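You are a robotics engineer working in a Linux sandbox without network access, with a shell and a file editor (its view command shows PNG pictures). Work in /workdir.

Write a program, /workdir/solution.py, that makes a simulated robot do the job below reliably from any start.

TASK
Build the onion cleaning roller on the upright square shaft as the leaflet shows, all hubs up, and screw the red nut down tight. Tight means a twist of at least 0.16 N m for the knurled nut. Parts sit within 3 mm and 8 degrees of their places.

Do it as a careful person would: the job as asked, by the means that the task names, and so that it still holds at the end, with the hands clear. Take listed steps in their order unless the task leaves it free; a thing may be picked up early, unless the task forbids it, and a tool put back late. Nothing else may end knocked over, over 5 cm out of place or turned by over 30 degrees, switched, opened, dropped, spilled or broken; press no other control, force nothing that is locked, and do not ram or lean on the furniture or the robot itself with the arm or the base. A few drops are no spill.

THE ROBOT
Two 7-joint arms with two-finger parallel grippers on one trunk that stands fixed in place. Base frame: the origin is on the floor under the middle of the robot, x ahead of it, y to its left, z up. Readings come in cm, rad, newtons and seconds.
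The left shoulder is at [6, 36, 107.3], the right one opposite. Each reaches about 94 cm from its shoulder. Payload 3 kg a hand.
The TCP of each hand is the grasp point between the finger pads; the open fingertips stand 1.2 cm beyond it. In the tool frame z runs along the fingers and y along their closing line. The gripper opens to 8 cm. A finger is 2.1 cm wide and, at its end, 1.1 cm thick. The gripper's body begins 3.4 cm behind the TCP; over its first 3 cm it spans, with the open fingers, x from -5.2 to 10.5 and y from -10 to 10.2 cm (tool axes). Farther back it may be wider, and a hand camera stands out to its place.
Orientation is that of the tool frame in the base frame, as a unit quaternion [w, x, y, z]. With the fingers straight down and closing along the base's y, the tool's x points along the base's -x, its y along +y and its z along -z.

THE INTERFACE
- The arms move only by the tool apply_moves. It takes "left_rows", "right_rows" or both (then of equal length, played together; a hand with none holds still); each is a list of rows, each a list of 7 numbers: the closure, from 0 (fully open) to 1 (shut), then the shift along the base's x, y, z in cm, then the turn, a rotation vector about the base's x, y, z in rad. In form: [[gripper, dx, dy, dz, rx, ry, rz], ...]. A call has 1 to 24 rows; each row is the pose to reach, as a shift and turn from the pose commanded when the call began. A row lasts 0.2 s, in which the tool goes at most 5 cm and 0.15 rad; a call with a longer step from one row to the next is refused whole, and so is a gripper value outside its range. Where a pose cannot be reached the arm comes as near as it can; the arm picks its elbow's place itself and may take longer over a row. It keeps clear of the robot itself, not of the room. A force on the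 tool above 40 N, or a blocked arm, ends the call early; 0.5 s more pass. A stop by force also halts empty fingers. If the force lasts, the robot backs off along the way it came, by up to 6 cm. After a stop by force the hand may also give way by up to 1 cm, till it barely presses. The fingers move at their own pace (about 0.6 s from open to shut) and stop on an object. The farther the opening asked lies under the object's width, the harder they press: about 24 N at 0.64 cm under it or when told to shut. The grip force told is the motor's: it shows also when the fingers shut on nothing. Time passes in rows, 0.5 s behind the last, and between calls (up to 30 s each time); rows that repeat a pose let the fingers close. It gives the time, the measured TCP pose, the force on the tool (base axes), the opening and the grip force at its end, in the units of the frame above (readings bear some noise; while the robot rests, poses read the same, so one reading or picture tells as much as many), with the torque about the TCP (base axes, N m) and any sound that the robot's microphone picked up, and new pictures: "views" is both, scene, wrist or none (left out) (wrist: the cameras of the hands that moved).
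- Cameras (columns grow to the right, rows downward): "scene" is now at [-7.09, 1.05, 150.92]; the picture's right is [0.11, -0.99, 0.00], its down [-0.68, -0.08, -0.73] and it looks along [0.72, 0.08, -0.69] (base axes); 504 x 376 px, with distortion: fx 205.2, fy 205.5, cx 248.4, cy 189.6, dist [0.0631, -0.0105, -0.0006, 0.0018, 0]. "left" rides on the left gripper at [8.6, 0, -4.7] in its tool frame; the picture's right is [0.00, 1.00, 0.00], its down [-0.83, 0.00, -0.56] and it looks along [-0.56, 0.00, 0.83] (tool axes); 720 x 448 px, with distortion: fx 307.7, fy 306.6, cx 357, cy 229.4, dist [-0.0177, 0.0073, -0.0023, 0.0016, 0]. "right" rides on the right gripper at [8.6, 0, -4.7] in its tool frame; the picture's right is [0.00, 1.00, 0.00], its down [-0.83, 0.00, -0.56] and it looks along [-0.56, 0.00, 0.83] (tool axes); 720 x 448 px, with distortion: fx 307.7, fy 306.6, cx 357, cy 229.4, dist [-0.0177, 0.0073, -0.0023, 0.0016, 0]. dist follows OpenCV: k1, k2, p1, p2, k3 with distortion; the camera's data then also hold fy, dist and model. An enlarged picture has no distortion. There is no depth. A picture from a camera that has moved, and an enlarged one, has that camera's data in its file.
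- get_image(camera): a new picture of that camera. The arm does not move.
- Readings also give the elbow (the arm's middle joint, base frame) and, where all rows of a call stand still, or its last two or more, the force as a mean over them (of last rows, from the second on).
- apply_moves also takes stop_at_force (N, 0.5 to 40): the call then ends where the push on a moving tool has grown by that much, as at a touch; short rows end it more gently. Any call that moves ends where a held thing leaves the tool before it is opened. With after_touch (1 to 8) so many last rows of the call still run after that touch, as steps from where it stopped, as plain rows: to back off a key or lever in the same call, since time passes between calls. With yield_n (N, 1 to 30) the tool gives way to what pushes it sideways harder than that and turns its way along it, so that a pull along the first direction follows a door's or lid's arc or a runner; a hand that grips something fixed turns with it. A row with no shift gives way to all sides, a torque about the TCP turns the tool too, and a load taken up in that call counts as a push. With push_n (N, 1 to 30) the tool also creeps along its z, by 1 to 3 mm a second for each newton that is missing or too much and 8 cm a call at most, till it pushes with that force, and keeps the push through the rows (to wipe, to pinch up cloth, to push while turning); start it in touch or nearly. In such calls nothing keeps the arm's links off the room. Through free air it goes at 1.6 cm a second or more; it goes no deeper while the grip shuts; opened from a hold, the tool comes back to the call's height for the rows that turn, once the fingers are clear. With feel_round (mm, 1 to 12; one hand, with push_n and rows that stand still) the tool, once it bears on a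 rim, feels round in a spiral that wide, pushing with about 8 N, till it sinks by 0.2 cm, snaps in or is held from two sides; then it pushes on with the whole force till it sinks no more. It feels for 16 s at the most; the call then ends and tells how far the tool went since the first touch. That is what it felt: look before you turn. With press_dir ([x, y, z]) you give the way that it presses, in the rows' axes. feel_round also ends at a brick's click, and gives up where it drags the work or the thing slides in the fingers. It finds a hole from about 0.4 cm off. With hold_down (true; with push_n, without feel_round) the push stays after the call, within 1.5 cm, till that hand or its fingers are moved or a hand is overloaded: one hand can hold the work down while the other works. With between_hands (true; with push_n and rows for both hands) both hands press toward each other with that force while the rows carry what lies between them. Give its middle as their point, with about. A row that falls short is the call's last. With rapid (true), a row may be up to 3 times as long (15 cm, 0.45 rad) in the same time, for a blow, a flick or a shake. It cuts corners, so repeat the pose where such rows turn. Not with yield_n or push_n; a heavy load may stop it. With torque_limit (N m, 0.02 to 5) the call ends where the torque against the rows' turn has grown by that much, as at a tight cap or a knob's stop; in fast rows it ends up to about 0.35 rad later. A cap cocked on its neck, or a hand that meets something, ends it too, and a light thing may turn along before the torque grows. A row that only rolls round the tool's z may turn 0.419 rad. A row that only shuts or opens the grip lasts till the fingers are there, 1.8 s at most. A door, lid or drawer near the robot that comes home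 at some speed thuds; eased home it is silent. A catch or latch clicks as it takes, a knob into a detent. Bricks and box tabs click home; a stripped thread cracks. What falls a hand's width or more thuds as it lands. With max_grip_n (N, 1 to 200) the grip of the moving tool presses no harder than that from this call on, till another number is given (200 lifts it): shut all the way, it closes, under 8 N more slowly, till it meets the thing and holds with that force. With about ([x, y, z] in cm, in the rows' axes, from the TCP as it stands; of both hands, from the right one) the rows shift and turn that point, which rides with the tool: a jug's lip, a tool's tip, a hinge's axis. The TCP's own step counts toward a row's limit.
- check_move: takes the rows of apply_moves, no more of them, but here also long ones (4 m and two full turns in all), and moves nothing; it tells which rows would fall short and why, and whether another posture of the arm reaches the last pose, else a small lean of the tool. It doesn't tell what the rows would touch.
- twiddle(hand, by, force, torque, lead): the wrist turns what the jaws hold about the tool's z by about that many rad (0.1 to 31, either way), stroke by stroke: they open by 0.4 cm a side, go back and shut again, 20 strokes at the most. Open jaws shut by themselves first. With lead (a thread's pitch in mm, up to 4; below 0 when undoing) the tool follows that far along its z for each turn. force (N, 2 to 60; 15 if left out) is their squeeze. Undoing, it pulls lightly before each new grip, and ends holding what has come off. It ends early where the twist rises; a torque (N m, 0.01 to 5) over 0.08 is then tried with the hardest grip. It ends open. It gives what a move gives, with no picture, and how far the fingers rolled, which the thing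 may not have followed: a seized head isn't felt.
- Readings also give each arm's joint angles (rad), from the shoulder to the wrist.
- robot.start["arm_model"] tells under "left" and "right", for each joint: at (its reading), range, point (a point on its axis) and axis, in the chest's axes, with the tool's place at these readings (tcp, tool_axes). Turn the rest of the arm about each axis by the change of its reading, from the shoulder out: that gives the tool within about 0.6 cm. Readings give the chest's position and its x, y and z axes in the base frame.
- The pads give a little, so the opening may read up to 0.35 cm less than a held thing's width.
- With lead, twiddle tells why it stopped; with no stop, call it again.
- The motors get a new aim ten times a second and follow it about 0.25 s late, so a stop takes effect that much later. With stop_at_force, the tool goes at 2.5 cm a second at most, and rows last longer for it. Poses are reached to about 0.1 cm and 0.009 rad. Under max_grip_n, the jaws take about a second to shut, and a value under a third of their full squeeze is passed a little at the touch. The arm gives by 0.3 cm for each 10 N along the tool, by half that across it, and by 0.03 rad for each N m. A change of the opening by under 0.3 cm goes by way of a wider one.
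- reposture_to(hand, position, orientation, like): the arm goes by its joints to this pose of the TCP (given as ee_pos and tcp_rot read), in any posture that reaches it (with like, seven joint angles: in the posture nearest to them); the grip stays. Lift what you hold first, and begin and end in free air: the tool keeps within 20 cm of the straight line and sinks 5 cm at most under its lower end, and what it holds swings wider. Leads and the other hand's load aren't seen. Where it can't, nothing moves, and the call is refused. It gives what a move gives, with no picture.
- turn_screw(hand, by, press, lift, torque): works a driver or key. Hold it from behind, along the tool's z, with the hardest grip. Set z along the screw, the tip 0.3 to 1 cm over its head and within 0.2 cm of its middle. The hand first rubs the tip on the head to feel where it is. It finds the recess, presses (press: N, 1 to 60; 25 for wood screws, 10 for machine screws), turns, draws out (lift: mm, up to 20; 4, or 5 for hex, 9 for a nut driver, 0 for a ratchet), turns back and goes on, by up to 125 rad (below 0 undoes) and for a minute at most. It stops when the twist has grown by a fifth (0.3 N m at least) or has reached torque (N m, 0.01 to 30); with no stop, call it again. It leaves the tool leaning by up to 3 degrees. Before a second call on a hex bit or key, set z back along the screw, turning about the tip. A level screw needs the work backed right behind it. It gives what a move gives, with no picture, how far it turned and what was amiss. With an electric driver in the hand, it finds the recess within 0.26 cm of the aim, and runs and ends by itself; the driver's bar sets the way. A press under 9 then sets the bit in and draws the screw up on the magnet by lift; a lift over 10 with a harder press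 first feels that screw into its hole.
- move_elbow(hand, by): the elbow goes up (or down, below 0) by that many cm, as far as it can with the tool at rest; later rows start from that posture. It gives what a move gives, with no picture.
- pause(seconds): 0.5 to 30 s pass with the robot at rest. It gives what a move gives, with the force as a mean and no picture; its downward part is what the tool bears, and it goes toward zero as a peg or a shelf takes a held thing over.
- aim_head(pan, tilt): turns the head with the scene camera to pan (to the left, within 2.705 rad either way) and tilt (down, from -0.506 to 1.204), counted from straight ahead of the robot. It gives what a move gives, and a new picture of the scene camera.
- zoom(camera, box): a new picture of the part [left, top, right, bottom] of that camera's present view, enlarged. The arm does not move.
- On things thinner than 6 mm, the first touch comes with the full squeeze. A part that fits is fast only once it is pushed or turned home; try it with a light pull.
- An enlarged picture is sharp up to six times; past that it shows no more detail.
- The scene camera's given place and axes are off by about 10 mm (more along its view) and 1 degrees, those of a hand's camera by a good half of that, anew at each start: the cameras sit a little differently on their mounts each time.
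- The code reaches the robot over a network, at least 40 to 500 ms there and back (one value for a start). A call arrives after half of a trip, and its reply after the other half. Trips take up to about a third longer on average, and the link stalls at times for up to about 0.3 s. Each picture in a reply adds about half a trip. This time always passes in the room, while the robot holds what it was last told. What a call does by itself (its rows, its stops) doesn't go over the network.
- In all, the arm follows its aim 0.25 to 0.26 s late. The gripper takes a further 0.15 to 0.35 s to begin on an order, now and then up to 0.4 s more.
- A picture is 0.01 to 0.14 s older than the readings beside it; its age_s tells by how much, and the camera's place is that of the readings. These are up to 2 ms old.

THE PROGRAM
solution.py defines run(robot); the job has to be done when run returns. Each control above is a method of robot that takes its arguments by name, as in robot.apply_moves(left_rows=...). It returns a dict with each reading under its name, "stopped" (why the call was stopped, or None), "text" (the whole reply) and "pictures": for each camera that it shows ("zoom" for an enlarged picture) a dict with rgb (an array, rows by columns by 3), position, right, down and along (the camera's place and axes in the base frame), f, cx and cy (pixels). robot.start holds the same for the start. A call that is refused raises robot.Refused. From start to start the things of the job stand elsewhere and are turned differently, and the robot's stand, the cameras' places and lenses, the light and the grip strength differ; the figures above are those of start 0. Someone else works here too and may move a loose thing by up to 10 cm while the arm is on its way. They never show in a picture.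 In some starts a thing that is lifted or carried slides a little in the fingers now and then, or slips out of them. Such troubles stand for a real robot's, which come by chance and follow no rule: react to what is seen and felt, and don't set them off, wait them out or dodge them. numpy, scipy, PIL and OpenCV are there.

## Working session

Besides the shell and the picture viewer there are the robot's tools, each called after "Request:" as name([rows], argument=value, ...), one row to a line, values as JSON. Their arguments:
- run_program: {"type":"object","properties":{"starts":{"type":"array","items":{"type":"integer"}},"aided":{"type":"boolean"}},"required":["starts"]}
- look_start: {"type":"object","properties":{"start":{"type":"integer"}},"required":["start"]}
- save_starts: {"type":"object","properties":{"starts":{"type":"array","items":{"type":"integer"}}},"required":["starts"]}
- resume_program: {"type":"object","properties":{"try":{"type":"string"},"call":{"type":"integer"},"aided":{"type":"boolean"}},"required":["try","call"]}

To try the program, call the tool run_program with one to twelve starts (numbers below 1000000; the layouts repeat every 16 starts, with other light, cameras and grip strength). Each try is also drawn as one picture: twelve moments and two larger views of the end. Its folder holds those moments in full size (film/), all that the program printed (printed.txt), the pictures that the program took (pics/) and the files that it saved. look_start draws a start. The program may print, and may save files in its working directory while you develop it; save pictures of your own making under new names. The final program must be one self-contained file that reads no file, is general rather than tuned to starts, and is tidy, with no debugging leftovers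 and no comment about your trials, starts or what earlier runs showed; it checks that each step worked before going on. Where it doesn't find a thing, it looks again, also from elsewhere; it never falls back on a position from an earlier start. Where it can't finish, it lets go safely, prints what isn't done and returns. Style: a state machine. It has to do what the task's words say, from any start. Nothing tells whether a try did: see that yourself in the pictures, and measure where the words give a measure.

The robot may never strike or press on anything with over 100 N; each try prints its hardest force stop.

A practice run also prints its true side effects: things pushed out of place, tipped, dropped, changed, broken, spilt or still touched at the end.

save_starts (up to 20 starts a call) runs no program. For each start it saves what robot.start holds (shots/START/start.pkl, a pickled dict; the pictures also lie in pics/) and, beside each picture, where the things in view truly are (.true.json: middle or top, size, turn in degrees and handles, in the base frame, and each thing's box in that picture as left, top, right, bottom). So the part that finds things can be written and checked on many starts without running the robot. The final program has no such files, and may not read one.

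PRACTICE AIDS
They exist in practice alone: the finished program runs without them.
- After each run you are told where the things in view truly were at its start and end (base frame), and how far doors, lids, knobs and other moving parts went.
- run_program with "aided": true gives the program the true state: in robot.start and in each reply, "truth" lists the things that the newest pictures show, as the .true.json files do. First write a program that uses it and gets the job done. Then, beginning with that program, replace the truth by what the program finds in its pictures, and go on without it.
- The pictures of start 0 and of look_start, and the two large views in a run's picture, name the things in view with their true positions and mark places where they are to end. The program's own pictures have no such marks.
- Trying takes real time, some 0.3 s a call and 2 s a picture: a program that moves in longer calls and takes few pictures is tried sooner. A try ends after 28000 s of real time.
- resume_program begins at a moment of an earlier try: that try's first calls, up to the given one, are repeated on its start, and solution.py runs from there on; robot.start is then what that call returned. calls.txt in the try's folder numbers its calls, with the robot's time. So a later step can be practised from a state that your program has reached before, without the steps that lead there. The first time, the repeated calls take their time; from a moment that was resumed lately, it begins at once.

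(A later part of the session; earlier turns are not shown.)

```bash
cd /workdir; cat src/10_base.py src/60_job.py
```

```text
"""Builds the onion cleaning roller on its shaft and screws the knurled nut down.

The hand cameras are calibrated on the four screws of the shaft's base plate. Each part is
then found, gripped from above, measured in the fingers, threaded on the shaft and let go to
slide home. Lengths are in cm, angles in rad, all in the robot's base frame.
"""
from collections import Counter
from contextlib import suppress
from copy import copy
from dataclasses import dataclass
from enum import Enum, auto
from itertools import islice

import cv2
import numpy as np
from scipy.optimize import least_squares
from scipy.spatial.transform import Rotation


# ----------------------------------------------------------------------------- the kit

@dataclass(frozen=True)
class Kind:
    """A kind of part; heights count from its underside."""
    name: str
    colour: str
    radius: float
    height: float
    grip_radius: float
    shoulder: float     # the fingertips stay above this height
    waist: float        # the height of the outline that is seen from above
    face: float         # the radius at which its top face shows its colour
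    square: bool        # whether its bore is square


BEARING = Kind("ball bearing", "red", 2.1, 1.2, 2.1, 0.0, 1.2, 1.5, False)
FLANGE = Kind("end flange", "dark", 2.9, 1.3, 1.5, 0.33, 0.3, 1.3, True)
BLUE = Kind("blue star", "blue", 4.1, 1.8, 1.6, 0.8, 0.9, 1.3, True)
YELLOW = Kind("yellow star", "yellow", 4.1, 1.8, 1.6, 0.8, 0.9, 1.3, True)
SPACER = Kind("white spacer", "pale", 1.5, 1.1, 1.5, 0.0, 1.0, 1.3, False)
PULLEY = Kind("drive pulley", "yellow", 2.6, 1.6, 2.6, 0.0, 1.1, 1.9, True)
NUT = Kind("knurled nut", "red", 1.6, 1.6, 1.6, 0.3, 1.1, 1.0, False)
STARS = (BLUE, YELLOW)
STEPS = (BEARING, FLANGE, BLUE, SPACER, YELLOW, SPACER, BLUE, SPACER, YELLOW, SPACER, BLUE,
         FLANGE, BEARING, SPACER, PULLEY, NUT)

# The base plate and its shaft; heights count from the table.
PLATE_HALF, PLATE_TOP = 5.4, 1.0
SCREW_HALF, SCREW_TOP = 4.2, 1.25
SEAT, SQUARE_TOP, STUD_TOP = 2.4, 22.9, 24.9
THREAD_PITCH_MM, TWIST, SQUEEZE = 1.25, 0.23, 25
WORK_AREA = (18.5, 31.0)    # how far from the table's middle a part may be put, in depth and sideways
CORNERS = np.array([[1, 1, 0], [-1, 1, 0], [-1, -1, 0], [1, -1, 0]], float)

# The leaflet's board, and its drawings as (across, up the board, +1 yellow or -1 blue).
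BOARD_WIDTH, BOARD_LENGTH, BOARD_LEAN = 42.0, 30.4, np.radians(30)
DRAWINGS = ((-16.2, 4.5, 1), (14.0, 4.0, 1), (12.1, 4.0, -1), (15.9, 4.0, -1), (-16.3, 8.5, 1),
            (-8.1, 10.7, -1), (-8.1, 8.4, 1), (-0.2, 8.4, -1), (-16.2, 17.4, 1), (-16.2, 14.9, -1),
            (-8.2, 15.3, 1), (-0.1, 17.4, -1), (-0.1, 15.0, 1), (7.9, 15.3, -1), (15.9, 17.4, 1),
            (15.9, 14.9, -1), (7.9, 24.0, -1), (15.9, 21.7, -1))

# The gripper, in its tool frame.
FINGERTIP, FINGER_HALF, PALM, OPENING = 1.2, 1.05, 3.4, 8.0
CAMERA_PLACE = np.array([8.58, 0.0, -4.66])
CAMERA_AXES = np.array([[0, 1, 0], [-0.8267, 0, -0.5626], [-0.5626, 0, 0.8267]]).T
MOUNT_PLAY = np.array([2.5, 2.5, 3.5, 0.05, 0.05, 0.05])    # the most that a camera may be off its place
DOWN = np.diag([-1.0, 1.0, -1.0])
UP = np.array([0.0, 0.0, 1.0])
HANDS = ("left", "right")
PLAIN_POSTURE = [0.0, -0.2, 0.0, 2.1, 0.0, 1.3, 0.0]


# ----------------------------------------------------------------------------- geometry

def turn(vector):
    """Rotation matrices of rotation vectors."""
    vector = np.asarray(vector, float)
    flat = Rotation.from_rotvec(vector.reshape(-1, 3)).as_matrix()
    return flat.reshape(vector.shape[:-1] + (3, 3))


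def turn_z(angle):
    return turn(np.multiply.outer(angle, UP))


def rotation_vector(matrix):
    flat = Rotation.from_matrix(matrix.reshape(-1, 3, 3)).as_rotvec()
    return flat.reshape(matrix.shape[:-2] + (3,))


def wrap(angle, period=2 * np.pi):
    return (angle + period / 2) % period - period / 2


def tool_axes(pose):
    """Tool axes of poses (x, y, z, yaw, roll, lean); a positive lean raises the camera."""
    angles = np.asarray(pose, float)[..., 3:]
    flat = Rotation.from_euler("ZXY", angles.reshape(-1, 3)).as_matrix() @ DOWN
    return flat.reshape(angles.shape[:-1] + (3, 3))


def leaning(yaws, leans):
    """Tool axes with these yaws and leans, and no roll."""
    return turn_z(yaws) @ turn(np.outer(leans, [0, 1, 0])) @ DOWN


def pose_of(position, axes, yaw):
    """Poses of these places and tool axes, wound to lie within half a turn of a yaw."""
    angles = Rotation.from_matrix(axes @ DOWN).as_euler("ZXY")
    angles[..., 0] = yaw + wrap(angles[..., 0] - yaw)
    return np.concatenate([position, angles], -1)


def raised(pose, by):
    return pose + np.r_[0, 0, by, 0, 0, 0]


def apart(poses, others):
    """How far poses lie apart, with a turn counted as the arc that it sweeps at 8 cm."""
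    return np.linalg.norm((poses - others) * [1, 1, 1, 8, 8, 8], axis=-1)


def level_grid(centre, half, step):
    """Points of a level square, rows along x and columns along y."""
    ticks = np.arange(-round(half / step), round(half / step) + 1) * step
    x, y = np.meshgrid(ticks, ticks, indexing="ij")
    return np.asarray(centre, float) + np.stack([x, y, 0 * x], -1)


def ramp(value, low, high):
    return np.clip((value - low) / (high - low), 0, 1).astype(np.float32)


def ring_mean(image, inner, outer, step):
    """The mean of a map over a ring round each of its points."""
    reach = int(outer / step) + 1
    radius = np.hypot(*np.mgrid[-reach:reach + 1, -reach:reach + 1]) * step
    kernel = ramp(radius, inner - step / 2, inner + step / 2) * ramp(radius, outer + step / 2,
                                                                     outer - step / 2)
    return cv2.filter2D(image, -1, kernel / kernel.sum(), borderType=cv2.BORDER_CONSTANT)


def peak(score):
    return np.unravel_index(np.argmax(score), score.shape)


# ----------------------------------------------------------------------------- pictures

class View:
    """A picture with its camera; mount is the camera's shift and turn from its given place."""

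    def __init__(self, picture, mount=np.zeros(6)):
        self.picture = picture
        self.log = np.log(np.asarray(picture["rgb"], np.float32) + 10)
        axes = np.array([picture["right"], picture["down"], picture["along"]], float).T
        self.given_axes = Rotation.from_matrix(axes).as_matrix()
        self.given_place = np.array(picture["position"], float)
        self.focal = np.array([picture["f"], picture.get("fy", picture["f"])], float)
        self.middle = np.array([picture["cx"], picture["cy"]], float)
        self.size = np.array(self.log.shape[1::-1])
        self.remount(mount)

    def remount(self, mount):
        self.place = self.given_place + self.given_axes @ mount[:3]
        self.axes = self.given_axes @ turn(mount[3:])

    def tool(self):
        """The TCP and the tool's axes of the hand that took the picture."""
        axes = Rotation.from_matrix(self.given_axes @ CAMERA_AXES.T).as_matrix()
        return self.given_place - axes @ CAMERA_PLACE, axes

    def fingers(self, opening):
        """The pixels that the hand's own fingers cover."""
        tcp, axes = self.tool()
        mask = np.zeros(self.log.shape[:2], np.uint8)
        profile = ((-0.05, 1.3), (1.3, 1.3), (3.0, -3.0), (0.1, -3.0))
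        for side in (-1, 1):
            corners = np.array([(x, side * (opening / 2 + y), z) for x in (-1.1, 1.1) for y, z in profile])
            pixels = self.project(tcp + corners @ axes.T).astype(np.int32)
            cv2.fillConvexPoly(mask, cv2.convexHull(pixels), 1)
        return mask > 0

    def project(self, points):
        local = (points - self.place) @ self.axes
        flat = np.clip(local[..., :2] / np.maximum(local[..., 2:], 1e-3), -1.7, 1.7)
        if self.picture.get("dist") is not None:
            k1, k2, p1, p2, k3 = self.picture["dist"]
            x, y = flat[..., 0], flat[..., 1]
            r = x * x + y * y
            gain = 1 + r * (k1 + r * (k2 + r * k3))
            flat = np.stack([x * gain + 2 * p1 * x * y + p2 * (r + 2 * x * x),
                             y * gain + p1 * (r + 2 * y * y) + 2 * p2 * x * y], -1)
        return flat * self.focal + self.middle

    def shows(self, points):
        pixel = self.project(points)
        return np.all((pixel >= 1) & (pixel <= self.size - 2), -1)

    def sample(self, points, image=None):
        """The picture's log colours, or a map of the same size, at a 2-D array of points."""
        pixel = self.project(points).astype(np.float32)
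        return cv2.remap(self.log if image is None else image, pixel, None, cv2.INTER_LINEAR)

    def tint(self, window):
        """Log colours against the median of their surroundings."""
        rgb = np.ascontiguousarray(self.picture["rgb"], np.uint8)
        return self.log - np.log(cv2.medianBlur(rgb, window | 1).astype(np.float32) + 10)


def tealness(tint):
    red, green, blue = np.moveaxis(tint, -1, 0)
    return ramp(green - red, 0.12, 0.24) * ramp(np.abs(blue - green - 0.05), 0.3, 0.18)


def yellowness(tint):
    return (tint[..., 0] + tint[..., 1]) / 2 - tint[..., 2]


def find_plate(views):
    """The rough middle of the teal base plate's top, or None."""
    step, best, found = 0.5, 0.6, None
    maps = [tealness(view.tint(view.size[0] // 5)) for view in views]
    for height in np.arange(56.0, 96.0, 2.0):
        grid = level_grid([55, 0, height], 75, step)
        score = 0
        for view, teal in zip(views, maps):
            flat = view.sample(grid, teal)
            score = score + np.maximum(ring_mean(flat, 3.2, 5.2, step) - ring_mean(flat, 8, 10, step)
                                       - ring_mean(flat, 0, 2.3, step) / 2 - 0.3, 0)
        if score.max() > best:
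            best, found = score.max(), grid[peak(score)]
    return found


def find_screws(view, middle):
    """Pixels of three or four of the base plate's screws, each with its direction from the middle."""
    step = 0.035
    grid = level_grid(middle, 9.5, step)
    flat, shown = view.sample(grid), view.shows(grid)
    radius = np.linalg.norm(grid - middle, axis=-1)
    zones = shown & (radius > 8), shown & (np.abs(radius - 4.1) < 0.9)
    if min(zone.sum() for zone in zones) < 2000:
        return []
    green, grey = cv2.GaussianBlur(flat[..., 1] - flat[..., 0], (0, 0), 2), flat.mean(-1)
    table, plate = (np.median(green[zone]) for zone in zones)
    teal = ramp((green - table) / max(plate - table, 0.05), 0.25, 0.45) * shown
    socket = ring_mean(grey, 0.3, 0.46, step) - ring_mean(grey, 0, 0.22, step)
    socket *= cv2.dilate(np.uint8(ring_mean(teal, 0.65, 0.95, step) > 0.75), np.ones((9, 9)))
    spots = []
    while socket.max() > 0.15 and len(spots) < 4:
        offset = np.linalg.norm(grid - grid[peak(socket)], axis=-1)
        weight = np.maximum(socket - 0.7 * socket.max(), 0) * (offset < 0.4)
        spots.append(np.einsum("ij,ijk->k", weight, grid) / weight.sum())
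        socket *= offset > 6
    if len(spots) < 3:
        return []
    diagonal = max(((one, other) for one in spots for other in spots),
                   key=lambda pair: np.linalg.norm(pair[0] - pair[1]))
    arms = spots - np.mean(diagonal, 0)
    if np.abs(np.linalg.norm(arms, axis=1) / (SCREW_HALF * np.sqrt(2)) - 1).max() > 0.18:
        return []
    away = middle - view.place
    along, beside, _ = (arms @ turn_z(np.arctan2(away[1], away[0]))).T
    clear = (along < 0) | (np.abs(beside) > 1.9)    # not half hidden by the shaft
    return [(np.arctan2(arms[index, 1], arms[index, 0]), view.project(spots[index]))
            for index in np.flatnonzero(clear)]


def calibrate(sightings, middle):
    """Fits a camera's mount to its (view, screws) of the plate.

    Returns the mount, the middle of the screws, the plate's yaw and the misfit in pixels.
    """
    yaw = wrap(sightings[0][1][0][0] - np.pi / 4, np.pi / 2)

    def misfit(guess):
        errors = []
        for view, screws in sightings:
            view.remount(guess[:6])
            index = [round((angle - yaw - np.pi / 4) / (np.pi / 2)) % 4 for angle, _ in screws]
            points = guess[6:9] + (CORNERS[index] * SCREW_HALF) @ turn_z(guess[9]).T
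            error = view.project(points) - [pixel for _, pixel in screws]
            errors.extend((error - 0.8 * error.mean(0)).ravel())    # the arm's own error is common
        return np.r_[errors, guess[:6] / MOUNT_PLAY * 0.8]

    first = least_squares(misfit, np.r_[np.zeros(6), middle, yaw])
    fit = least_squares(misfit, first.x, loss="cauchy", f_scale=0.4)
    return fit.x[:6], fit.x[6:9], fit.x[9], np.median(np.abs(fit.fun[:-6]))


def board_points(board, across, up):
    """Points on the leaflet's board; board is the middle of its foot and the yaw it leans to."""
    back = np.array([np.cos(board[3]), np.sin(board[3]), 0])
    slope = back * np.sin(BOARD_LEAN) + UP * np.cos(BOARD_LEAN)
    return board[:3] + np.multiply.outer(across, np.cross(back, UP)) + np.multiply.outer(up, slope)


def find_board(views, foot, near=None):
    """Where the leaflet stands, by the blue and yellow of its drawings; near is an earlier guess."""
    maps = [np.clip(cv2.GaussianBlur(yellowness(view.tint(41)), (0, 0), 1.5), -0.2, 0.2) / 0.2
            for view in views]
    if near is None:
        step, grid, yaws = 0.5, level_grid(foot, 70, 0.5), np.radians(np.arange(0, 360, 1.5))
    else:
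        step, grid = 0.25, level_grid(np.r_[near[:2], foot[2]], 30, 0.25)
        yaws = near[3] + np.radians(np.arange(-6, 6.1, 0.75))
    layers = {}
    for _, up, _ in DRAWINGS:
        points = grid + UP * up * np.cos(BOARD_LEAN)
        layers[up] = (sum(view.sample(points, tint) for view, tint in zip(views, maps))
                      / np.maximum(sum(view.shows(points) for view in views), 2)).astype(np.float32)
    best, found = 0.2 * len(DRAWINGS), near
    for yaw in yaws:
        score = 0
        for across, up, sign in DRAWINGS:
            shift = board_points(np.r_[0, 0, 0, yaw], across, up) / step
            warp = np.array([[1, 0, -shift[1]], [0, 1, -shift[0]]])
            score = score + sign * cv2.warpAffine(layers[up], warp, grid.shape[:2])
        if score.max() > best:
            best, found = score.max(), np.r_[grid[peak(score)], yaw]
    return found
# ----------------------------------------------------------------------------- the job

class State(Enum):
    FIND_SHAFT = auto()
    SURVEY = auto()
    APPROACH = auto()
    DRAG = auto()
    TURN_OVER = auto()
    GRIP = auto()
    CARRY = auto()
    SET_DOWN = auto()
    THREAD = auto()
    SET_NUT = auto()
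    TIGHTEN = auto()
    CHECK = auto()
    DONE = auto()


# How often a state may be entered during one step of the leaflet; eight times if not listed.
TRIES = {State.FIND_SHAFT: 5, State.APPROACH: 40, State.DRAG: 24, State.GRIP: 12, State.CARRY: 24,
         State.CHECK: 16}


class Stuck(Exception):
    """The job cannot go on."""


class Job:
    """The state machine; each state is the method of its name and returns the next state."""
< truncated lines 351-625 >
...m(other.place - part.place)

        hands = [hand for hand in self.by_distance(part.place)
                 if np.linalg.norm(hand.arm.shoulder - part.place) < 99]
        near = sorted((other for other in self.room.parts if 0 < distance(other) < 20), key=distance)
        self.part = part
        self.to_drag = ([(part, hand, 0.1) for hand in hands]
                        + [(other, self.by_distance(other.place)[0], 0.3) for other in near[:2]]
                        + [(part, hand, gap) for gap in (-0.6, -1.5, -2.2) for hand in hands])
        return State.DRAG if self.to_drag else State.SURVEY

    def plan_placing(self, hand, held, spot=None, square=False, part=None):
        """A way that holds the part upright over the shaft, or a spot on the table, and lowers it.

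        With square, its bore is lined up with the shaft; part is given while it lies on the table.
        """
        (place, axes), on_shaft = held, spot is None
        target = self.room.on_shaft(STUD_TOP + 2) if on_shaft else spot + 3 * UP
        now = tool_axes(hand.pose) @ axes
        first, count = (self.room.yaw, 4) if square else (np.arctan2(now[1, 0], now[0, 0]), 16)
        tools = turn_z(first + np.arange(count) * 2 * np.pi / count) @ axes.T
        poses = pose_of(target - tools @ place, tools, hand.pose[3])
        poses = np.concatenate([poses + [0, 0, 0, turns * 2 * np.pi, 0, 0] for turns in (-1, 0, 1)])
        poses = poses[np.abs(poses[:, 3] - hand.yaws(0.1).mean()) < 3.7]
        in_hand = np.r_[finger_balls(2 * self.kind.grip_radius), part_balls(self.kind, place, axes)]
        rehearsal = self.rehearse(hand, -2.0 * (apart(poses, hand.pose) < 3))
        rehearsal.travel(poses, in_hand, part)
        return rehearsal.go(raised(poses, -6.5 if on_shaft else -3), in_hand, None, on_shaft).best()

    # ------------------------------------------------------------------ holding

    def holds(self):
        return abs(self.hand.opening - 2 * self.kind.grip_radius + 0.13) < 0.3

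    def let_go(self):
        self.hand.set_fingers(self.opening)
        self.held = None

    def held_height(self):
        """The height of the held part's underside over the table."""
        pose = self.hand.measured
        return pose[2] + tool_axes(pose)[2] @ self.held[0] - self.room.table

    def lower_to(self, height, stride, force, give_way=False):
        """Lowers the held part, from where the hand was pushed to if it is to give way.

        Tells whether it got there untouched.
        """
        goal = raised(self.hand.pose, height - self.held_height())
        if give_way:
            goal[:2] = self.hand.measured[:2]
        return self.hand.follow([goal], stride, stop_at_force=force)

    # ------------------------------------------------------------------ the states

    def find_shaft(self):
        """Finds the base plate and the leaflet in the first pictures, or by looking round."""
        attempt = self.tries[State.FIND_SHAFT]
        if attempt == 1:
            pictures = list(self.robot.start["pictures"].values())
        else:
            pan = (0.0, 0.7, -0.7, 0.0)[attempt - 2]
            pictures = [self.robot.aim_head(pan=pan, tilt=0.8)["pictures"]["scene"]]
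            for hand in self.hands:
                hand.follow([np.r_[hand.arm.shoulder[:2] + [42, 0], hand.pose[2], pan, 0, 0.1 * attempt]])
                pictures.append(hand.look().picture)
        self.views = self.views[-3:] + [View(picture) for picture in pictures]
        plate = find_plate(self.views)
        board = None if plate is None else find_board(self.views, plate - UP * PLATE_TOP)
        if board is None:
            return State.FIND_SHAFT
        self.room = Room(plate - UP * PLATE_TOP, board)
        self.use(self.by_distance(plate)[0])
        return State.SURVEY

    def survey(self):
        """Lists the loose parts; each new survey looks from other places."""
        room, seen, views = self.room, [], []
        deep, wide = ((0, 21), (-10, 27), (10, 29))[(self.tries[State.SURVEY] - 1) % 3]
        spots = room.middle + deep * room.back + np.outer((-wide, 0, wide), np.cross(room.back, UP))
        for spot in sorted(spots, key=lambda spot: self.by_distance(spot)[0] is not self.hand):
            self.use(self.by_distance(spot)[0])
            views.append(self.look_down_at(spot, 42))
            seen += find_parts(views[-1], room, spot, 27, self.hand.opening)
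        room.parts = distinct(seen)
        room.board = find_board(views, room.foot, room.board)
        return State.APPROACH

    def approach(self):
        """Chooses a part and a way to it, goes over it and measures it."""
        if abs(self.hand.joints[2]) > 0.8:      # the elbow has swung far out
            self.rest(self.hand)
        parts = sorted((part for part in self.room.parts if part.kind is self.kind),
                       key=lambda part: np.linalg.norm(part.place - self.room.foot))
        if len(parts) < (1 if self.tries[State.SURVEY] else STEPS[self.step:].count(self.kind)):
            return State.SURVEY
        # The growing stack would shut the nearest part in, so the others wait till dragging fails.
        choice = self.choose(parts if self.tries[State.DRAG] > 3 else parts[:1])
        if choice is None:
            if self.is_resting(self.hand):
                return self.list_drags(parts[0])
            self.rest(self.hand)    # more may be in reach from there
            return State.APPROACH
        part, hand, way = choice
        calibrated = hand.shaft is not None
        self.use(hand)
        hand.aim_fingers(OPENING if part.hub_down else self.opening)
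        if not (calibrated and hand.follow(way[:3])):
            return State.APPROACH
        self.part = self.inspect(part, hand.look())
        if self.part is None or not self.part.lies_like(part):
            return State.APPROACH
        self.contact, self.tipping = way[3] + np.r_[self.part.place - part.place, 0, 0, 0], way[4:]
        if part.hub_down:
            return State.TURN_OVER
        return State.GRIP if self.can_thread(hand, hand.joints, self.contact, self.part) else State.APPROACH

    def drag(self):
        """Presses a fingertip on a part that is out of reach or in the way, and draws it along."""
        part, hand, board_gap = self.to_drag.pop(0)
        self.use(hand)
        part = self.inspect(part, self.look_down_at(part.place, 34))
        if part is None:
            return State.APPROACH
        way = self.plan_drag(hand, part, board_gap)
        if way is None:
            return State.DRAG if self.to_drag else State.SURVEY
        near, above, touch, end = way[2:]
        if (hand.follow(way[:2]) and hand.follow([near], 0.5, stop_at_force=6)
                and hand.follow([above], 0.5, stop_at_force=6)):
            hand.follow([raised(touch, 0.3)], stride=0.2, stop_at_force=4)
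            rows = [hand.pose] * 8 + leg(hand.pose, hand.pose + end - touch, 0.55, 1)
            hand.play(rows, push_n=4, press_dir=[0, 0, -1])     # presses first, then draws
            hand.reset()
            part.place = part.place + (hand.pose - touch)[:3] * [0.5, 0.5, 0]
        hand.follow([aloft(near, hand.pose[2]), way[1]], stride=2.0)
        self.relist(part, self.look_down_at(part.place, 34))
        return State.APPROACH

    def turn_over(self):
        """Grips a hub-down part by its rim, tips it past upright and lets it fall on its flat side."""
        hand, part = self.hand, self.part
        if (hand.follow([self.contact], stride=0.4, stop_at_force=6) and hand.set_fingers(0)
                and hand.opening > 5 and hand.follow(self.tipping[:-1], stride=2.5)):
            hand.follow(self.tipping[-1:], stride=0.5, stop_at_force=6)
            part.place, part.axes = np.r_[hand.pose[:2], self.room.table], None
        hand.set_fingers(OPENING)
        hand.follow([raised(hand.pose, HOVER)], stride=1.0, stop_at_force=8)
        self.relist(part, self.look_down_at(part.place, 34))
        return State.APPROACH

    def grip(self):
        hand, part = self.hand, self.part
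        down = (hand.follow([backed_off(self.contact, 2.4)])
                and hand.follow([self.contact], stride=0.4, stop_at_force=6))
        if not (down and hand.set_fingers(0) and self.holds()):
            self.let_go()
            hand.follow([backed_off(self.contact, HOVER)])
            self.missed.append(self.contact)
            if part not in self.room.parts:
                return State.CHECK
            return State.APPROACH if len(self.missed) % 3 else self.list_drags(part)
        self.held = as_held(part, hand.measured)
        if part in self.room.parts:     # else it hangs on the shaft, and has to go straight up
            self.room.parts.remove(part)
            self.taken_from = part, self.contact
            hand.follow([backed_off(self.contact, HOVER / 2)])
        else:
            hand.follow([raised(self.contact, HOVER)], stride=1.0)
        return State.CARRY

    def carry(self):
        """Takes the part over the shaft and lines it up, as it is seen to sit in the fingers."""
        hand = self.hand
        if not self.holds():
            self.let_go()
            return State.CHECK
        way = self.plan_placing(hand, self.held, square=self.kind.square)
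        if way is None:
            return State.SET_DOWN
        if hand.follow(way[:-1]) and self.holds():
            self.measure_held()
            way = self.plan_placing(hand, self.held, square=self.kind.square)
            if way is not None and apart(way[-2], hand.pose) < 0.9:
                self.over_shaft = way[-2]
                return State.SET_NUT if self.kind is NUT else State.THREAD
        return State.CARRY

    def set_down(self):
        """Puts the part back where it was taken from, to be gripped anew."""
        hand, height, (part, contact) = self.hand, self.room.table + TRAVEL, self.taken_from
        way = (self.plan_placing(hand, self.held, part.place)
               or [aloft(hand.pose, height), aloft(contact, height), raised(contact, 3), contact])
        hand.follow(way[:2])
        hand.follow([way[2]], stride=0.5, stop_at_force=8)
        hand.follow([way[3]], stride=0.3, stop_at_force=4)
        self.let_go()
        hand.follow([raised(hand.pose, 3), way[1]])
        part.axes = None
        self.room.parts.append(part)
        return self.list_drags(part) if contact[5] > 0.2 else State.APPROACH

    def thread(self):
        """Lowers the part on the shaft as far as the hand's palm allows, and lets it slide home."""
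        hand, (place, axes) = self.hand, self.held
        palm = (PALM + place[2] - 0.6) / -axes[2, 2]
        release = max(self.seat + 0.1, STUD_TOP - palm, SQUARE_TOP - self.kind.height - 1.2)
        deep_enough = max(release + 0.3, SQUARE_TOP - 0.9)
        if hand.follow([raised(self.over_shaft, -1.0)]) and self.lower_to(SQUARE_TOP + 0.8, 0.5, 6):
            for touches in range(4):    # at each touch the shaft's taper draws the hand to the middle
                if (self.lower_to(release, 0.25, 8, touches > 0) or self.held_height() < deep_enough
                        or not self.holds()):
                    break
        if self.holds() and self.held_height() > deep_enough:
            hand.follow([self.over_shaft], stride=1.0)
            return State.CARRY
        self.fitted = self.holds()
        self.let_go()
        return State.CHECK

    def set_nut(self):
        """Sets the nut on the stud and feels that the stud is in its bore."""
        hand, on_stud = self.hand, STUD_TOP - 0.45
        if hand.follow([raised(self.over_shaft, -1.0)]):
            self.lower_to(self.seat, 0.12, 3)
        if self.holds() and on_stud < self.held_height() < STUD_TOP + 0.5:
            hand.play([hand.pose] * 5, push_n=6, press_dir=[0, 0, -1], feel_round=4)
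            hand.reset()
        if not self.holds():
            return State.CARRY
        if self.held_height() > on_stud:
            hand.follow([self.over_shaft], stride=1.0)
            return State.CARRY
        self.nut_height, self.held = self.held_height(), None
        return State.TIGHTEN

    def tighten(self):
        """Turns the nut down, stroke by stroke, till the twist rises to what is asked."""
        hand, room = self.hand, self.room
        upright = np.r_[room.on_shaft(self.nut_height + 1.65), hand.pose[3], 0, 0]
        askew = np.abs((upright - hand.pose) * [1, 1, 0.3, 5, 5, 5]).max() > 0.2
        if askew or hand.opening > self.opening - 0.5:
            self.let_go()
            hand.follow([aloft(hand.pose, upright[2] + 2), raised(upright, 2)])
            hand.follow([upright], stride=0.4, stop_at_force=6)
        for _ in range(5):
            reply = self.robot.twiddle(hand=hand.name, by=31, force=SQUEEZE, torque=TWIST,
                                       lead=THREAD_PITCH_MM)
            hand.read(reply)
            hand.reset()
            if reply["stopped"]:
                break
        self.fitted = "torque asked for" in (reply["stopped"] or "")
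        self.let_go()
        return State.CHECK

    def check(self):
        """Looks whether the part lies in its seat; only then does the next step begin."""
        hand, room, kind = self.hand, self.room, self.kind
        height = room.table + TRAVEL + 1
        hand.follow([aloft(hand.pose, height)])
        if apart(hand.pose, np.r_[room.foot[:2], height, hand.pose[3], 0, 0]) > 3 or self.unseen:
            yaws = hand.yaws(0.3)
            self.reach(np.array([np.r_[room.foot[:2], height, yaw, 0, 0] for yaw in yaws]),
                       3 * np.abs(np.abs(yaws - hand.pose[3]) - 1.2 * self.unseen))
        part = self.find_on_shaft()
        self.unseen = part is None and (self.fitted or not self.unseen)
        if part is None:
            return State.CHECK if self.unseen else State.SURVEY
        above = part.place[2] - room.table - self.seat
        if kind is NUT and not (self.fitted and above < 0.4):
            self.nut_height = self.seat + above
            return State.TIGHTEN
        if above > 0.7:
            way = self.plan_grip(hand, part, on_shaft=True)
            hand.aim_fingers(self.opening)
            if way is None or not hand.follow(way[:3]):
                return State.CHECK
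            self.part, self.contact, self.fitted = part, way[3], False
            return State.GRIP
        self.step, self.fitted, self.missed = self.step + 1, False, []
        self.tries.clear()
        room.stack, room.stack_radius = self.seat, max(room.stack_radius, kind.radius)
        if self.step < len(STEPS):
            return State.APPROACH
        self.rest(hand)
        return State.DONE


def run(robot):
    job = Job(robot)
    try:
        job.run()
    except (Stuck, robot.Refused) as reason:
        print(f"Not done: {reason}. Still to fit: {', '.join(kind.name for kind in STEPS[job.step:])}.")
        with suppress(robot.Refused):
            job.give_up()
```

```bash
cd /workdir; sed -n 26,310p src/60_job.py
```

```text
class Job:
    """The state machine; each state is the method of its name and returns the next state."""

    def __init__(self, robot):
        self.robot = robot
        self.hands = [Hand(robot, name) for name in HANDS]
        self.hand = None            # the working hand
        self.room = None
        self.views = []             # the pictures in which the shaft is sought
        self.step = 0
        self.tries = Counter()
        self.part = None            # the part that is being fetched
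        self.to_drag = []           # the drags that may bring it within reach
        self.contact = None         # the pose that grips it
        self.tipping = None         # the way on from there, if it is to be turned over
        self.missed = []            # the poses at which this step's grips have failed
        self.taken_from = None      # the part and the pose at which it left the table
        self.held = None            # its place and axes in the tool frame, while it is held
        self.over_shaft = None      # the pose that holds it over the shaft
        self.fitted = False         # whether it was felt to go on the shaft
        self.unseen = False         # whether the last look did not show it there
        self.nut_height = None

    def run(self, state=State.FIND_SHAFT):
        while state is not State.DONE:
            self.tries[state] += 1
            if self.tries[state] > TRIES.get(state, 8):
                raise Stuck(f"{state.name.lower()} did not succeed")
            state = getattr(self, state.name.lower())()

    def give_up(self):
        """Puts down what is held and takes the hand away."""
        if self.held is not None:
            self.set_down()
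        if self.hand is not None:
            self.rest(self.hand)

    @property
    def kind(self):
        return STEPS[self.step]

    @property
    def seat(self):
        """The height at which this step's part belongs."""
        return SEAT + sum(kind.height for kind in STEPS[:self.step])

    @property
    def opening(self):
        return 2 * (self.kind.grip_radius + FINGER_GAP)

    # ------------------------------------------------------------------ moving about

    def other(self, hand):
        return self.hands[1 - HANDS.index(hand.name)]

    def by_distance(self, point):
        return sorted(self.hands, key=lambda hand: np.linalg.norm(hand.arm.shoulder - point))

    def rest_pose(self, hand):
        return np.r_[hand.arm.shoulder[:2] + [38, 0], self.room.table + TRAVEL + 12, 0, 0, 0]

    def rest(self, hand):
        """Takes a hand out of the way; on the way there, its elbow is brought in."""
        if self.is_resting(hand):
            return
        pose = self.rest_pose(hand)
        pose[3] = min(hand.yaws(0.1), key=lambda yaw: abs(wrap(yaw)))
        hand.follow([aloft(hand.pose, self.room.table + TRAVEL), pose + np.r_[11, 0, 0, 0, 0, 0]])
        if abs(hand.joints[2]) > 0.2:
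            hand.unwind()
        hand.follow([pose])

    def is_resting(self, hand):
        return np.linalg.norm((hand.pose - self.rest_pose(hand))[:3]) < 2

    def rehearse(self, hand, costs, board_gap=0.8):
        idle = self.rest_pose(self.other(hand))[:3] + 10 * UP
        return Rehearsal(hand, self.room, idle, costs, board_gap)

    def reach(self, poses, costs):
        """Takes the empty hand to the best of these poses; tells whether it got there."""
        way = self.rehearse(self.hand, costs).travel(poses, finger_balls(OPENING)).best()
        return way is not None and self.hand.follow(way)

    def use(self, hand):
        """Makes this the working hand, with the other at rest and its camera calibrated."""
        if hand is not self.hand:
            self.rest(self.other(hand))
            self.hand = hand
        if hand.shaft is None:
            self.calibrate_camera()
        self.room.foot, self.room.yaw = hand.shaft

    # ------------------------------------------------------------------ looking

    def calibrate_camera(self):
        """Looks at the base plate's screws from the poses that tell most about the camera's mount."""
        hand, room, sightings = self.hand, self.room, []
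        random, count = np.random.default_rng(0), 600
        middle, known = room.on_shaft(SCREW_TOP), np.eye(9)
        hand.aim_fingers(OPENING)
        for _ in range(30):
            bold = min(len(sightings) + 2, 4) / 4
            poses = viewpoints(middle, random.choice(hand.yaws(0.1), count),
                               random.uniform(-0.55, 0.55, (count, 3)) * [bold, bold, 0],
                               random.uniform((-0.6, -0.45, 1), (0.6, 0.1, 1), (count, 3)),
                               random.uniform(30, 46, count))
            eyes = poses[:, :3] + tool_axes(poses) @ CAMERA_PLACE - middle
            poses = poses[(poses[:, 2] > room.table + TRAVEL + 4 * (len(sightings) < 3))
                          & (np.hypot(eyes[:, 0], eyes[:, 1]) < 0.6 * bold * eyes[:, 2])]
            screws = middle + CORNERS * SCREW_HALF
            doubt = np.trace(np.linalg.inv(known + information(poses, screws)), axis1=1, axis2=2)
            if not self.reach(poses, 8 * np.log(doubt)):
                continue
            view = hand.look_close(middle, 20 if len(sightings) < 3 else 18)
            found = find_screws(view, middle)
            if len(found) < 3:
                continue
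            sightings = sightings[-7:] + [(view, found)]
            mount, centre, yaw, misfit = calibrate(sightings, middle)
            if np.any(np.abs(mount) > MOUNT_PLAY):      # something else was taken for a screw
                sightings.clear()
                continue
            hand.mount, middle = mount, centre
            known = known + information(hand.measured[None], screws)[0]
            if len(sightings) >= 6 and misfit < 0.5:
                hand.shaft = middle - UP * SCREW_TOP, yaw
                return
        raise Stuck(f"the {hand.name} camera could not measure the shaft's base plate")

    def look_down_at(self, point, height):
        """A picture of the table round a point, from as straight above as the arm allows."""
        hand = self.hand
        hand.aim_fingers(OPENING)
        yaws, leans, aims = combinations(hand.yaws(0.3), (0.0, 0.3, 0.6), (-0.35, 0.0))
        poses = viewpoints(point, yaws, turn_z(yaws)[:, :, 1] * leans[:, None],
                           np.c_[0 * aims, aims, 1 + 0 * aims], height)
        self.reach(poses, 4 * np.abs(leans - aims - 0.6) - aims)
        return hand.look()

    def relist(self, part, view):
        """Lists anew what a near picture shows round a part; gives the part if it is still there."""
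        room = self.room
        seen = find_parts(view, room, part.place, 9, self.hand.opening)
        room.parts = distinct(seen, [other for other in room.parts if other is not part])
        return next((other for other in seen
                     if other.kind is part.kind and np.linalg.norm(other.place - part.place) < 2.2), None)

    def inspect(self, part, view):
        """The part as measured in a near picture, or None where it has gone."""
        room, found = self.room, self.relist(part, view)
        measured = found or Part(part.kind, part.place)
        if measure_loose(view, room, measured, view.fingers(self.hand.opening)) and found is None:
            room.parts = distinct([measured], room.parts)   # a sheen has hidden its colour
            return measured
        return found

    def measure_held(self):
        """Measures where the part sits in the fingers; it may have slid down or swung."""
        hand, kind, (place, axes) = self.hand, self.kind, self.held
        view = hand.look_close(hand.measured[:3] + tool_axes(hand.measured) @ (place + axes[:, 2]), 8)
        tcp, tool = view.tool()
        pose = tcp + tool @ place - 0.25 * UP, tool @ axes
        for spread in ((0.6, 0.1, 0.7, 0.01, 0.2, 0.3), (0.9, 0.1, 0.9, 0.01, 0.6, 0.5)):
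            place, axes, score = fit_part(view, kind, *pose, spread, tool, view.fingers(hand.opening))
            if score > 0.35:
                break
        self.held = (place - tcp) @ tool, tool.T @ axes

    def find_on_shaft(self):
        """The part as it is seen in its seat or on top of the shaft, or None."""
        hand, room, kind = self.hand, self.room, self.kind
        view = hand.look_close(room.on_shaft(self.seat + kind.height), 12)
        hidden = view.fingers(hand.opening)
        place, axes, _ = fit_part(view, kind, room.on_shaft(self.seat + 0.2), turn_z(room.yaw),
                                  (0.06, 0.06, 0.9, 0, 0, 0.03), hidden=hidden)
        seated = colour_share(view, room, kind, place) > (0.35 if self.fitted else 0.6)
        if seated and (self.fitted or self.seat > SQUARE_TOP - 2):
            return Part(kind, place, axes=axes)
        view = hand.look_close(room.on_shaft(STUD_TOP), 12)
        hidden = view.fingers(hand.opening)
        top, turned, score = fit_part(view, kind, room.on_shaft(SQUARE_TOP - 0.2), np.eye(3),
                                      (0.6, 0.6, 1.4, 0.55, 0.55, np.pi / 4), hidden=hidden)
        if score > 0.42 and colour_share(view, room, kind, top) > 0.4:
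            return Part(kind, top, axes=turned)
        return Part(kind, place, axes=axes) if seated else None

    # ------------------------------------------------------------------ choosing ways

    def choose(self, parts):
        """The first of these parts that a hand can grip, as (part, hand, way), or None."""
        for part in parts:
            for hand in self.by_distance(part.place):
                way = self.plan_turning(hand, part) if part.hub_down else self.plan_grip(hand, part)
                if way is not None:
                    return part, hand, way
        return None

    def plan_grip(self, hand, part, on_shaft=False):
        """A way to a grip on the part from which the hand can go on to thread it, or None."""
        yaws, leans = combinations(hand.yaws(0.15), LEANS)
        poses, fingers = grip_poses(part, yaws, leans), finger_balls(self.opening)
        costs = 3 * leans + sum(20 * (apart(poses, missed) < 4) for missed in self.missed)
        rehearsal = self.rehearse(hand, costs).travel(backed_off(poses, HOVER), fingers)
        rehearsal.go(poses, fingers, part, on_shaft)
        for way, joints in islice(rehearsal.ranked(), 10):
            if on_shaft or self.can_thread(hand, joints, way[-1], part):
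                return way
        return None

    def can_thread(self, hand, joints, contact, part):
        """Whether the hand, having gripped the part at contact, can take it to the shaft."""
        lifted = hand.imagined(backed_off(contact, HOVER / 2), joints)
        square = part.kind.square and part.axes is not None
        return self.plan_placing(lifted, as_held(part, contact), square=square, part=part) is not None

    def plan_turning(self, hand, part):
        """A way that grips a hub-down part by its rim and holds it, tipped, over a free spot; or None."""
        room, grips = self.room, rim_poses(part, hand.yaws(np.pi / 4))
        deep, wide = combinations((-10, -5, 0, 5, 10), np.arange(-25, 26, 5))
        spots = room.middle + np.c_[deep, wide, 0 * deep] @ room.axes.T
        merits = self.ease(part, spots) + 3 * np.minimum(room.room_round(spots, part), 5)
        grip, spot, yaws = combinations(np.arange(len(grips)), np.argsort(-merits)[:8], hand.yaws(0.45))
        in_hand = np.r_[finger_balls(OPENING), part_balls(part.kind, *as_held(part, grips[0]))]
        hover = backed_off(grips[grip], HOVER)
        ends = np.c_[spots[spot] + UP * TIP_HEIGHT, yaws, 0 * yaws, np.full(len(yaws), TIP_LEAN)]
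        rehearsal = self.rehearse(hand, -0.3 * merits[spot]).travel(hover, in_hand, part)
        rehearsal.go(grips[grip], in_hand, part).go(hover, in_hand, part)
        return rehearsal.travel(ends, in_hand, part).best()

    def ease(self, part, places):
        """How good these places are for a part: near an arm, and clear of what hems it in."""
        room = self.room
        reach = np.min([np.linalg.norm(places - hand.arm.shoulder, axis=1) for hand in self.hands], 0)
        ease = (np.minimum((room.board[:3] - places) @ room.back, 12)
                + np.minimum(np.linalg.norm(places - room.foot, axis=1), 20) - np.maximum(reach - 84, 0))
        if part.kind is not self.kind:      # it only lies in the way
            ease += np.minimum(np.linalg.norm(places - self.part.place, axis=1), 24)
        return ease

    def plan_drag(self, hand, part, board_gap):
        """A way to draw a part to where it can be gripped, or else to an easier place; or None."""
        room, start, axes, next_best = self.room, part.place, part.axes, None
        angles, distances = combinations(np.arange(18) * np.pi / 9, (8, 5))
        shifts = turn_z(angles) @ room.back * distances[:, None]
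        gains = self.ease(part, start + shifts) - self.ease(part, start[None])
        for gain, shift in sorted(zip(gains, shifts), key=lambda pair: -pair[0]):
            if not room.can_slide(part, shift):
                continue
            part.place, part.axes = np.r_[(start + shift)[:2], room.table], part.tilt.T @ axes
            frees = self.choose([part]) is not None if part.kind is self.kind else gain > 1
            part.place, part.axes = start, axes
            if frees or (gain > 1 and next_best is None):
                way = self.plan_stroke(hand, part, shift, board_gap)
                if way is not None and frees:
                    return way
                next_best = next_best or way
        return next_best

    def plan_stroke(self, hand, part, shift, board_gap):
        """A way that sets a fingertip on the part and draws it by this shift, or None."""
        fingers = finger_balls(OPENING)
        yaws, leans, sides = combinations(hand.yaws(0.1), np.linspace(0.2, 0.9, 8), (-1, 1))
        poses = np.concatenate([touch_poses(point, yaws, leans, sides) for point in drag_points(part, shift)])
        ends = poses + np.r_[shift, 0, 0, 0]
        rehearsal = self.rehearse(hand, poses[:, 5], board_gap).travel(raised(ends, 1.5), fingers, part)
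        for pose in (raised(poses, 1.5), poses, ends):
            rehearsal.go(pose, fingers, part)
        return rehearsal.best()

    def list_drags(self, part):
        """Lists the drags that may free a part, each as (part, hand, gap to keep from the leaflet).

        The part itself comes first, then its nearest neighbours, then a tighter way to the part.
        """
        def distance(other):
            return np.linalg.norm(other.place - part.place)

        hands = [hand for hand in self.by_distance(part.place)
                 if np.linalg.norm(hand.arm.shoulder - part.place) < 99]
        near = sorted((other for other in self.room.parts if 0 < distance(other) < 20), key=distance)
        self.part = part
        self.to_drag = ([(part, hand, 0.1) for hand in hands]
```

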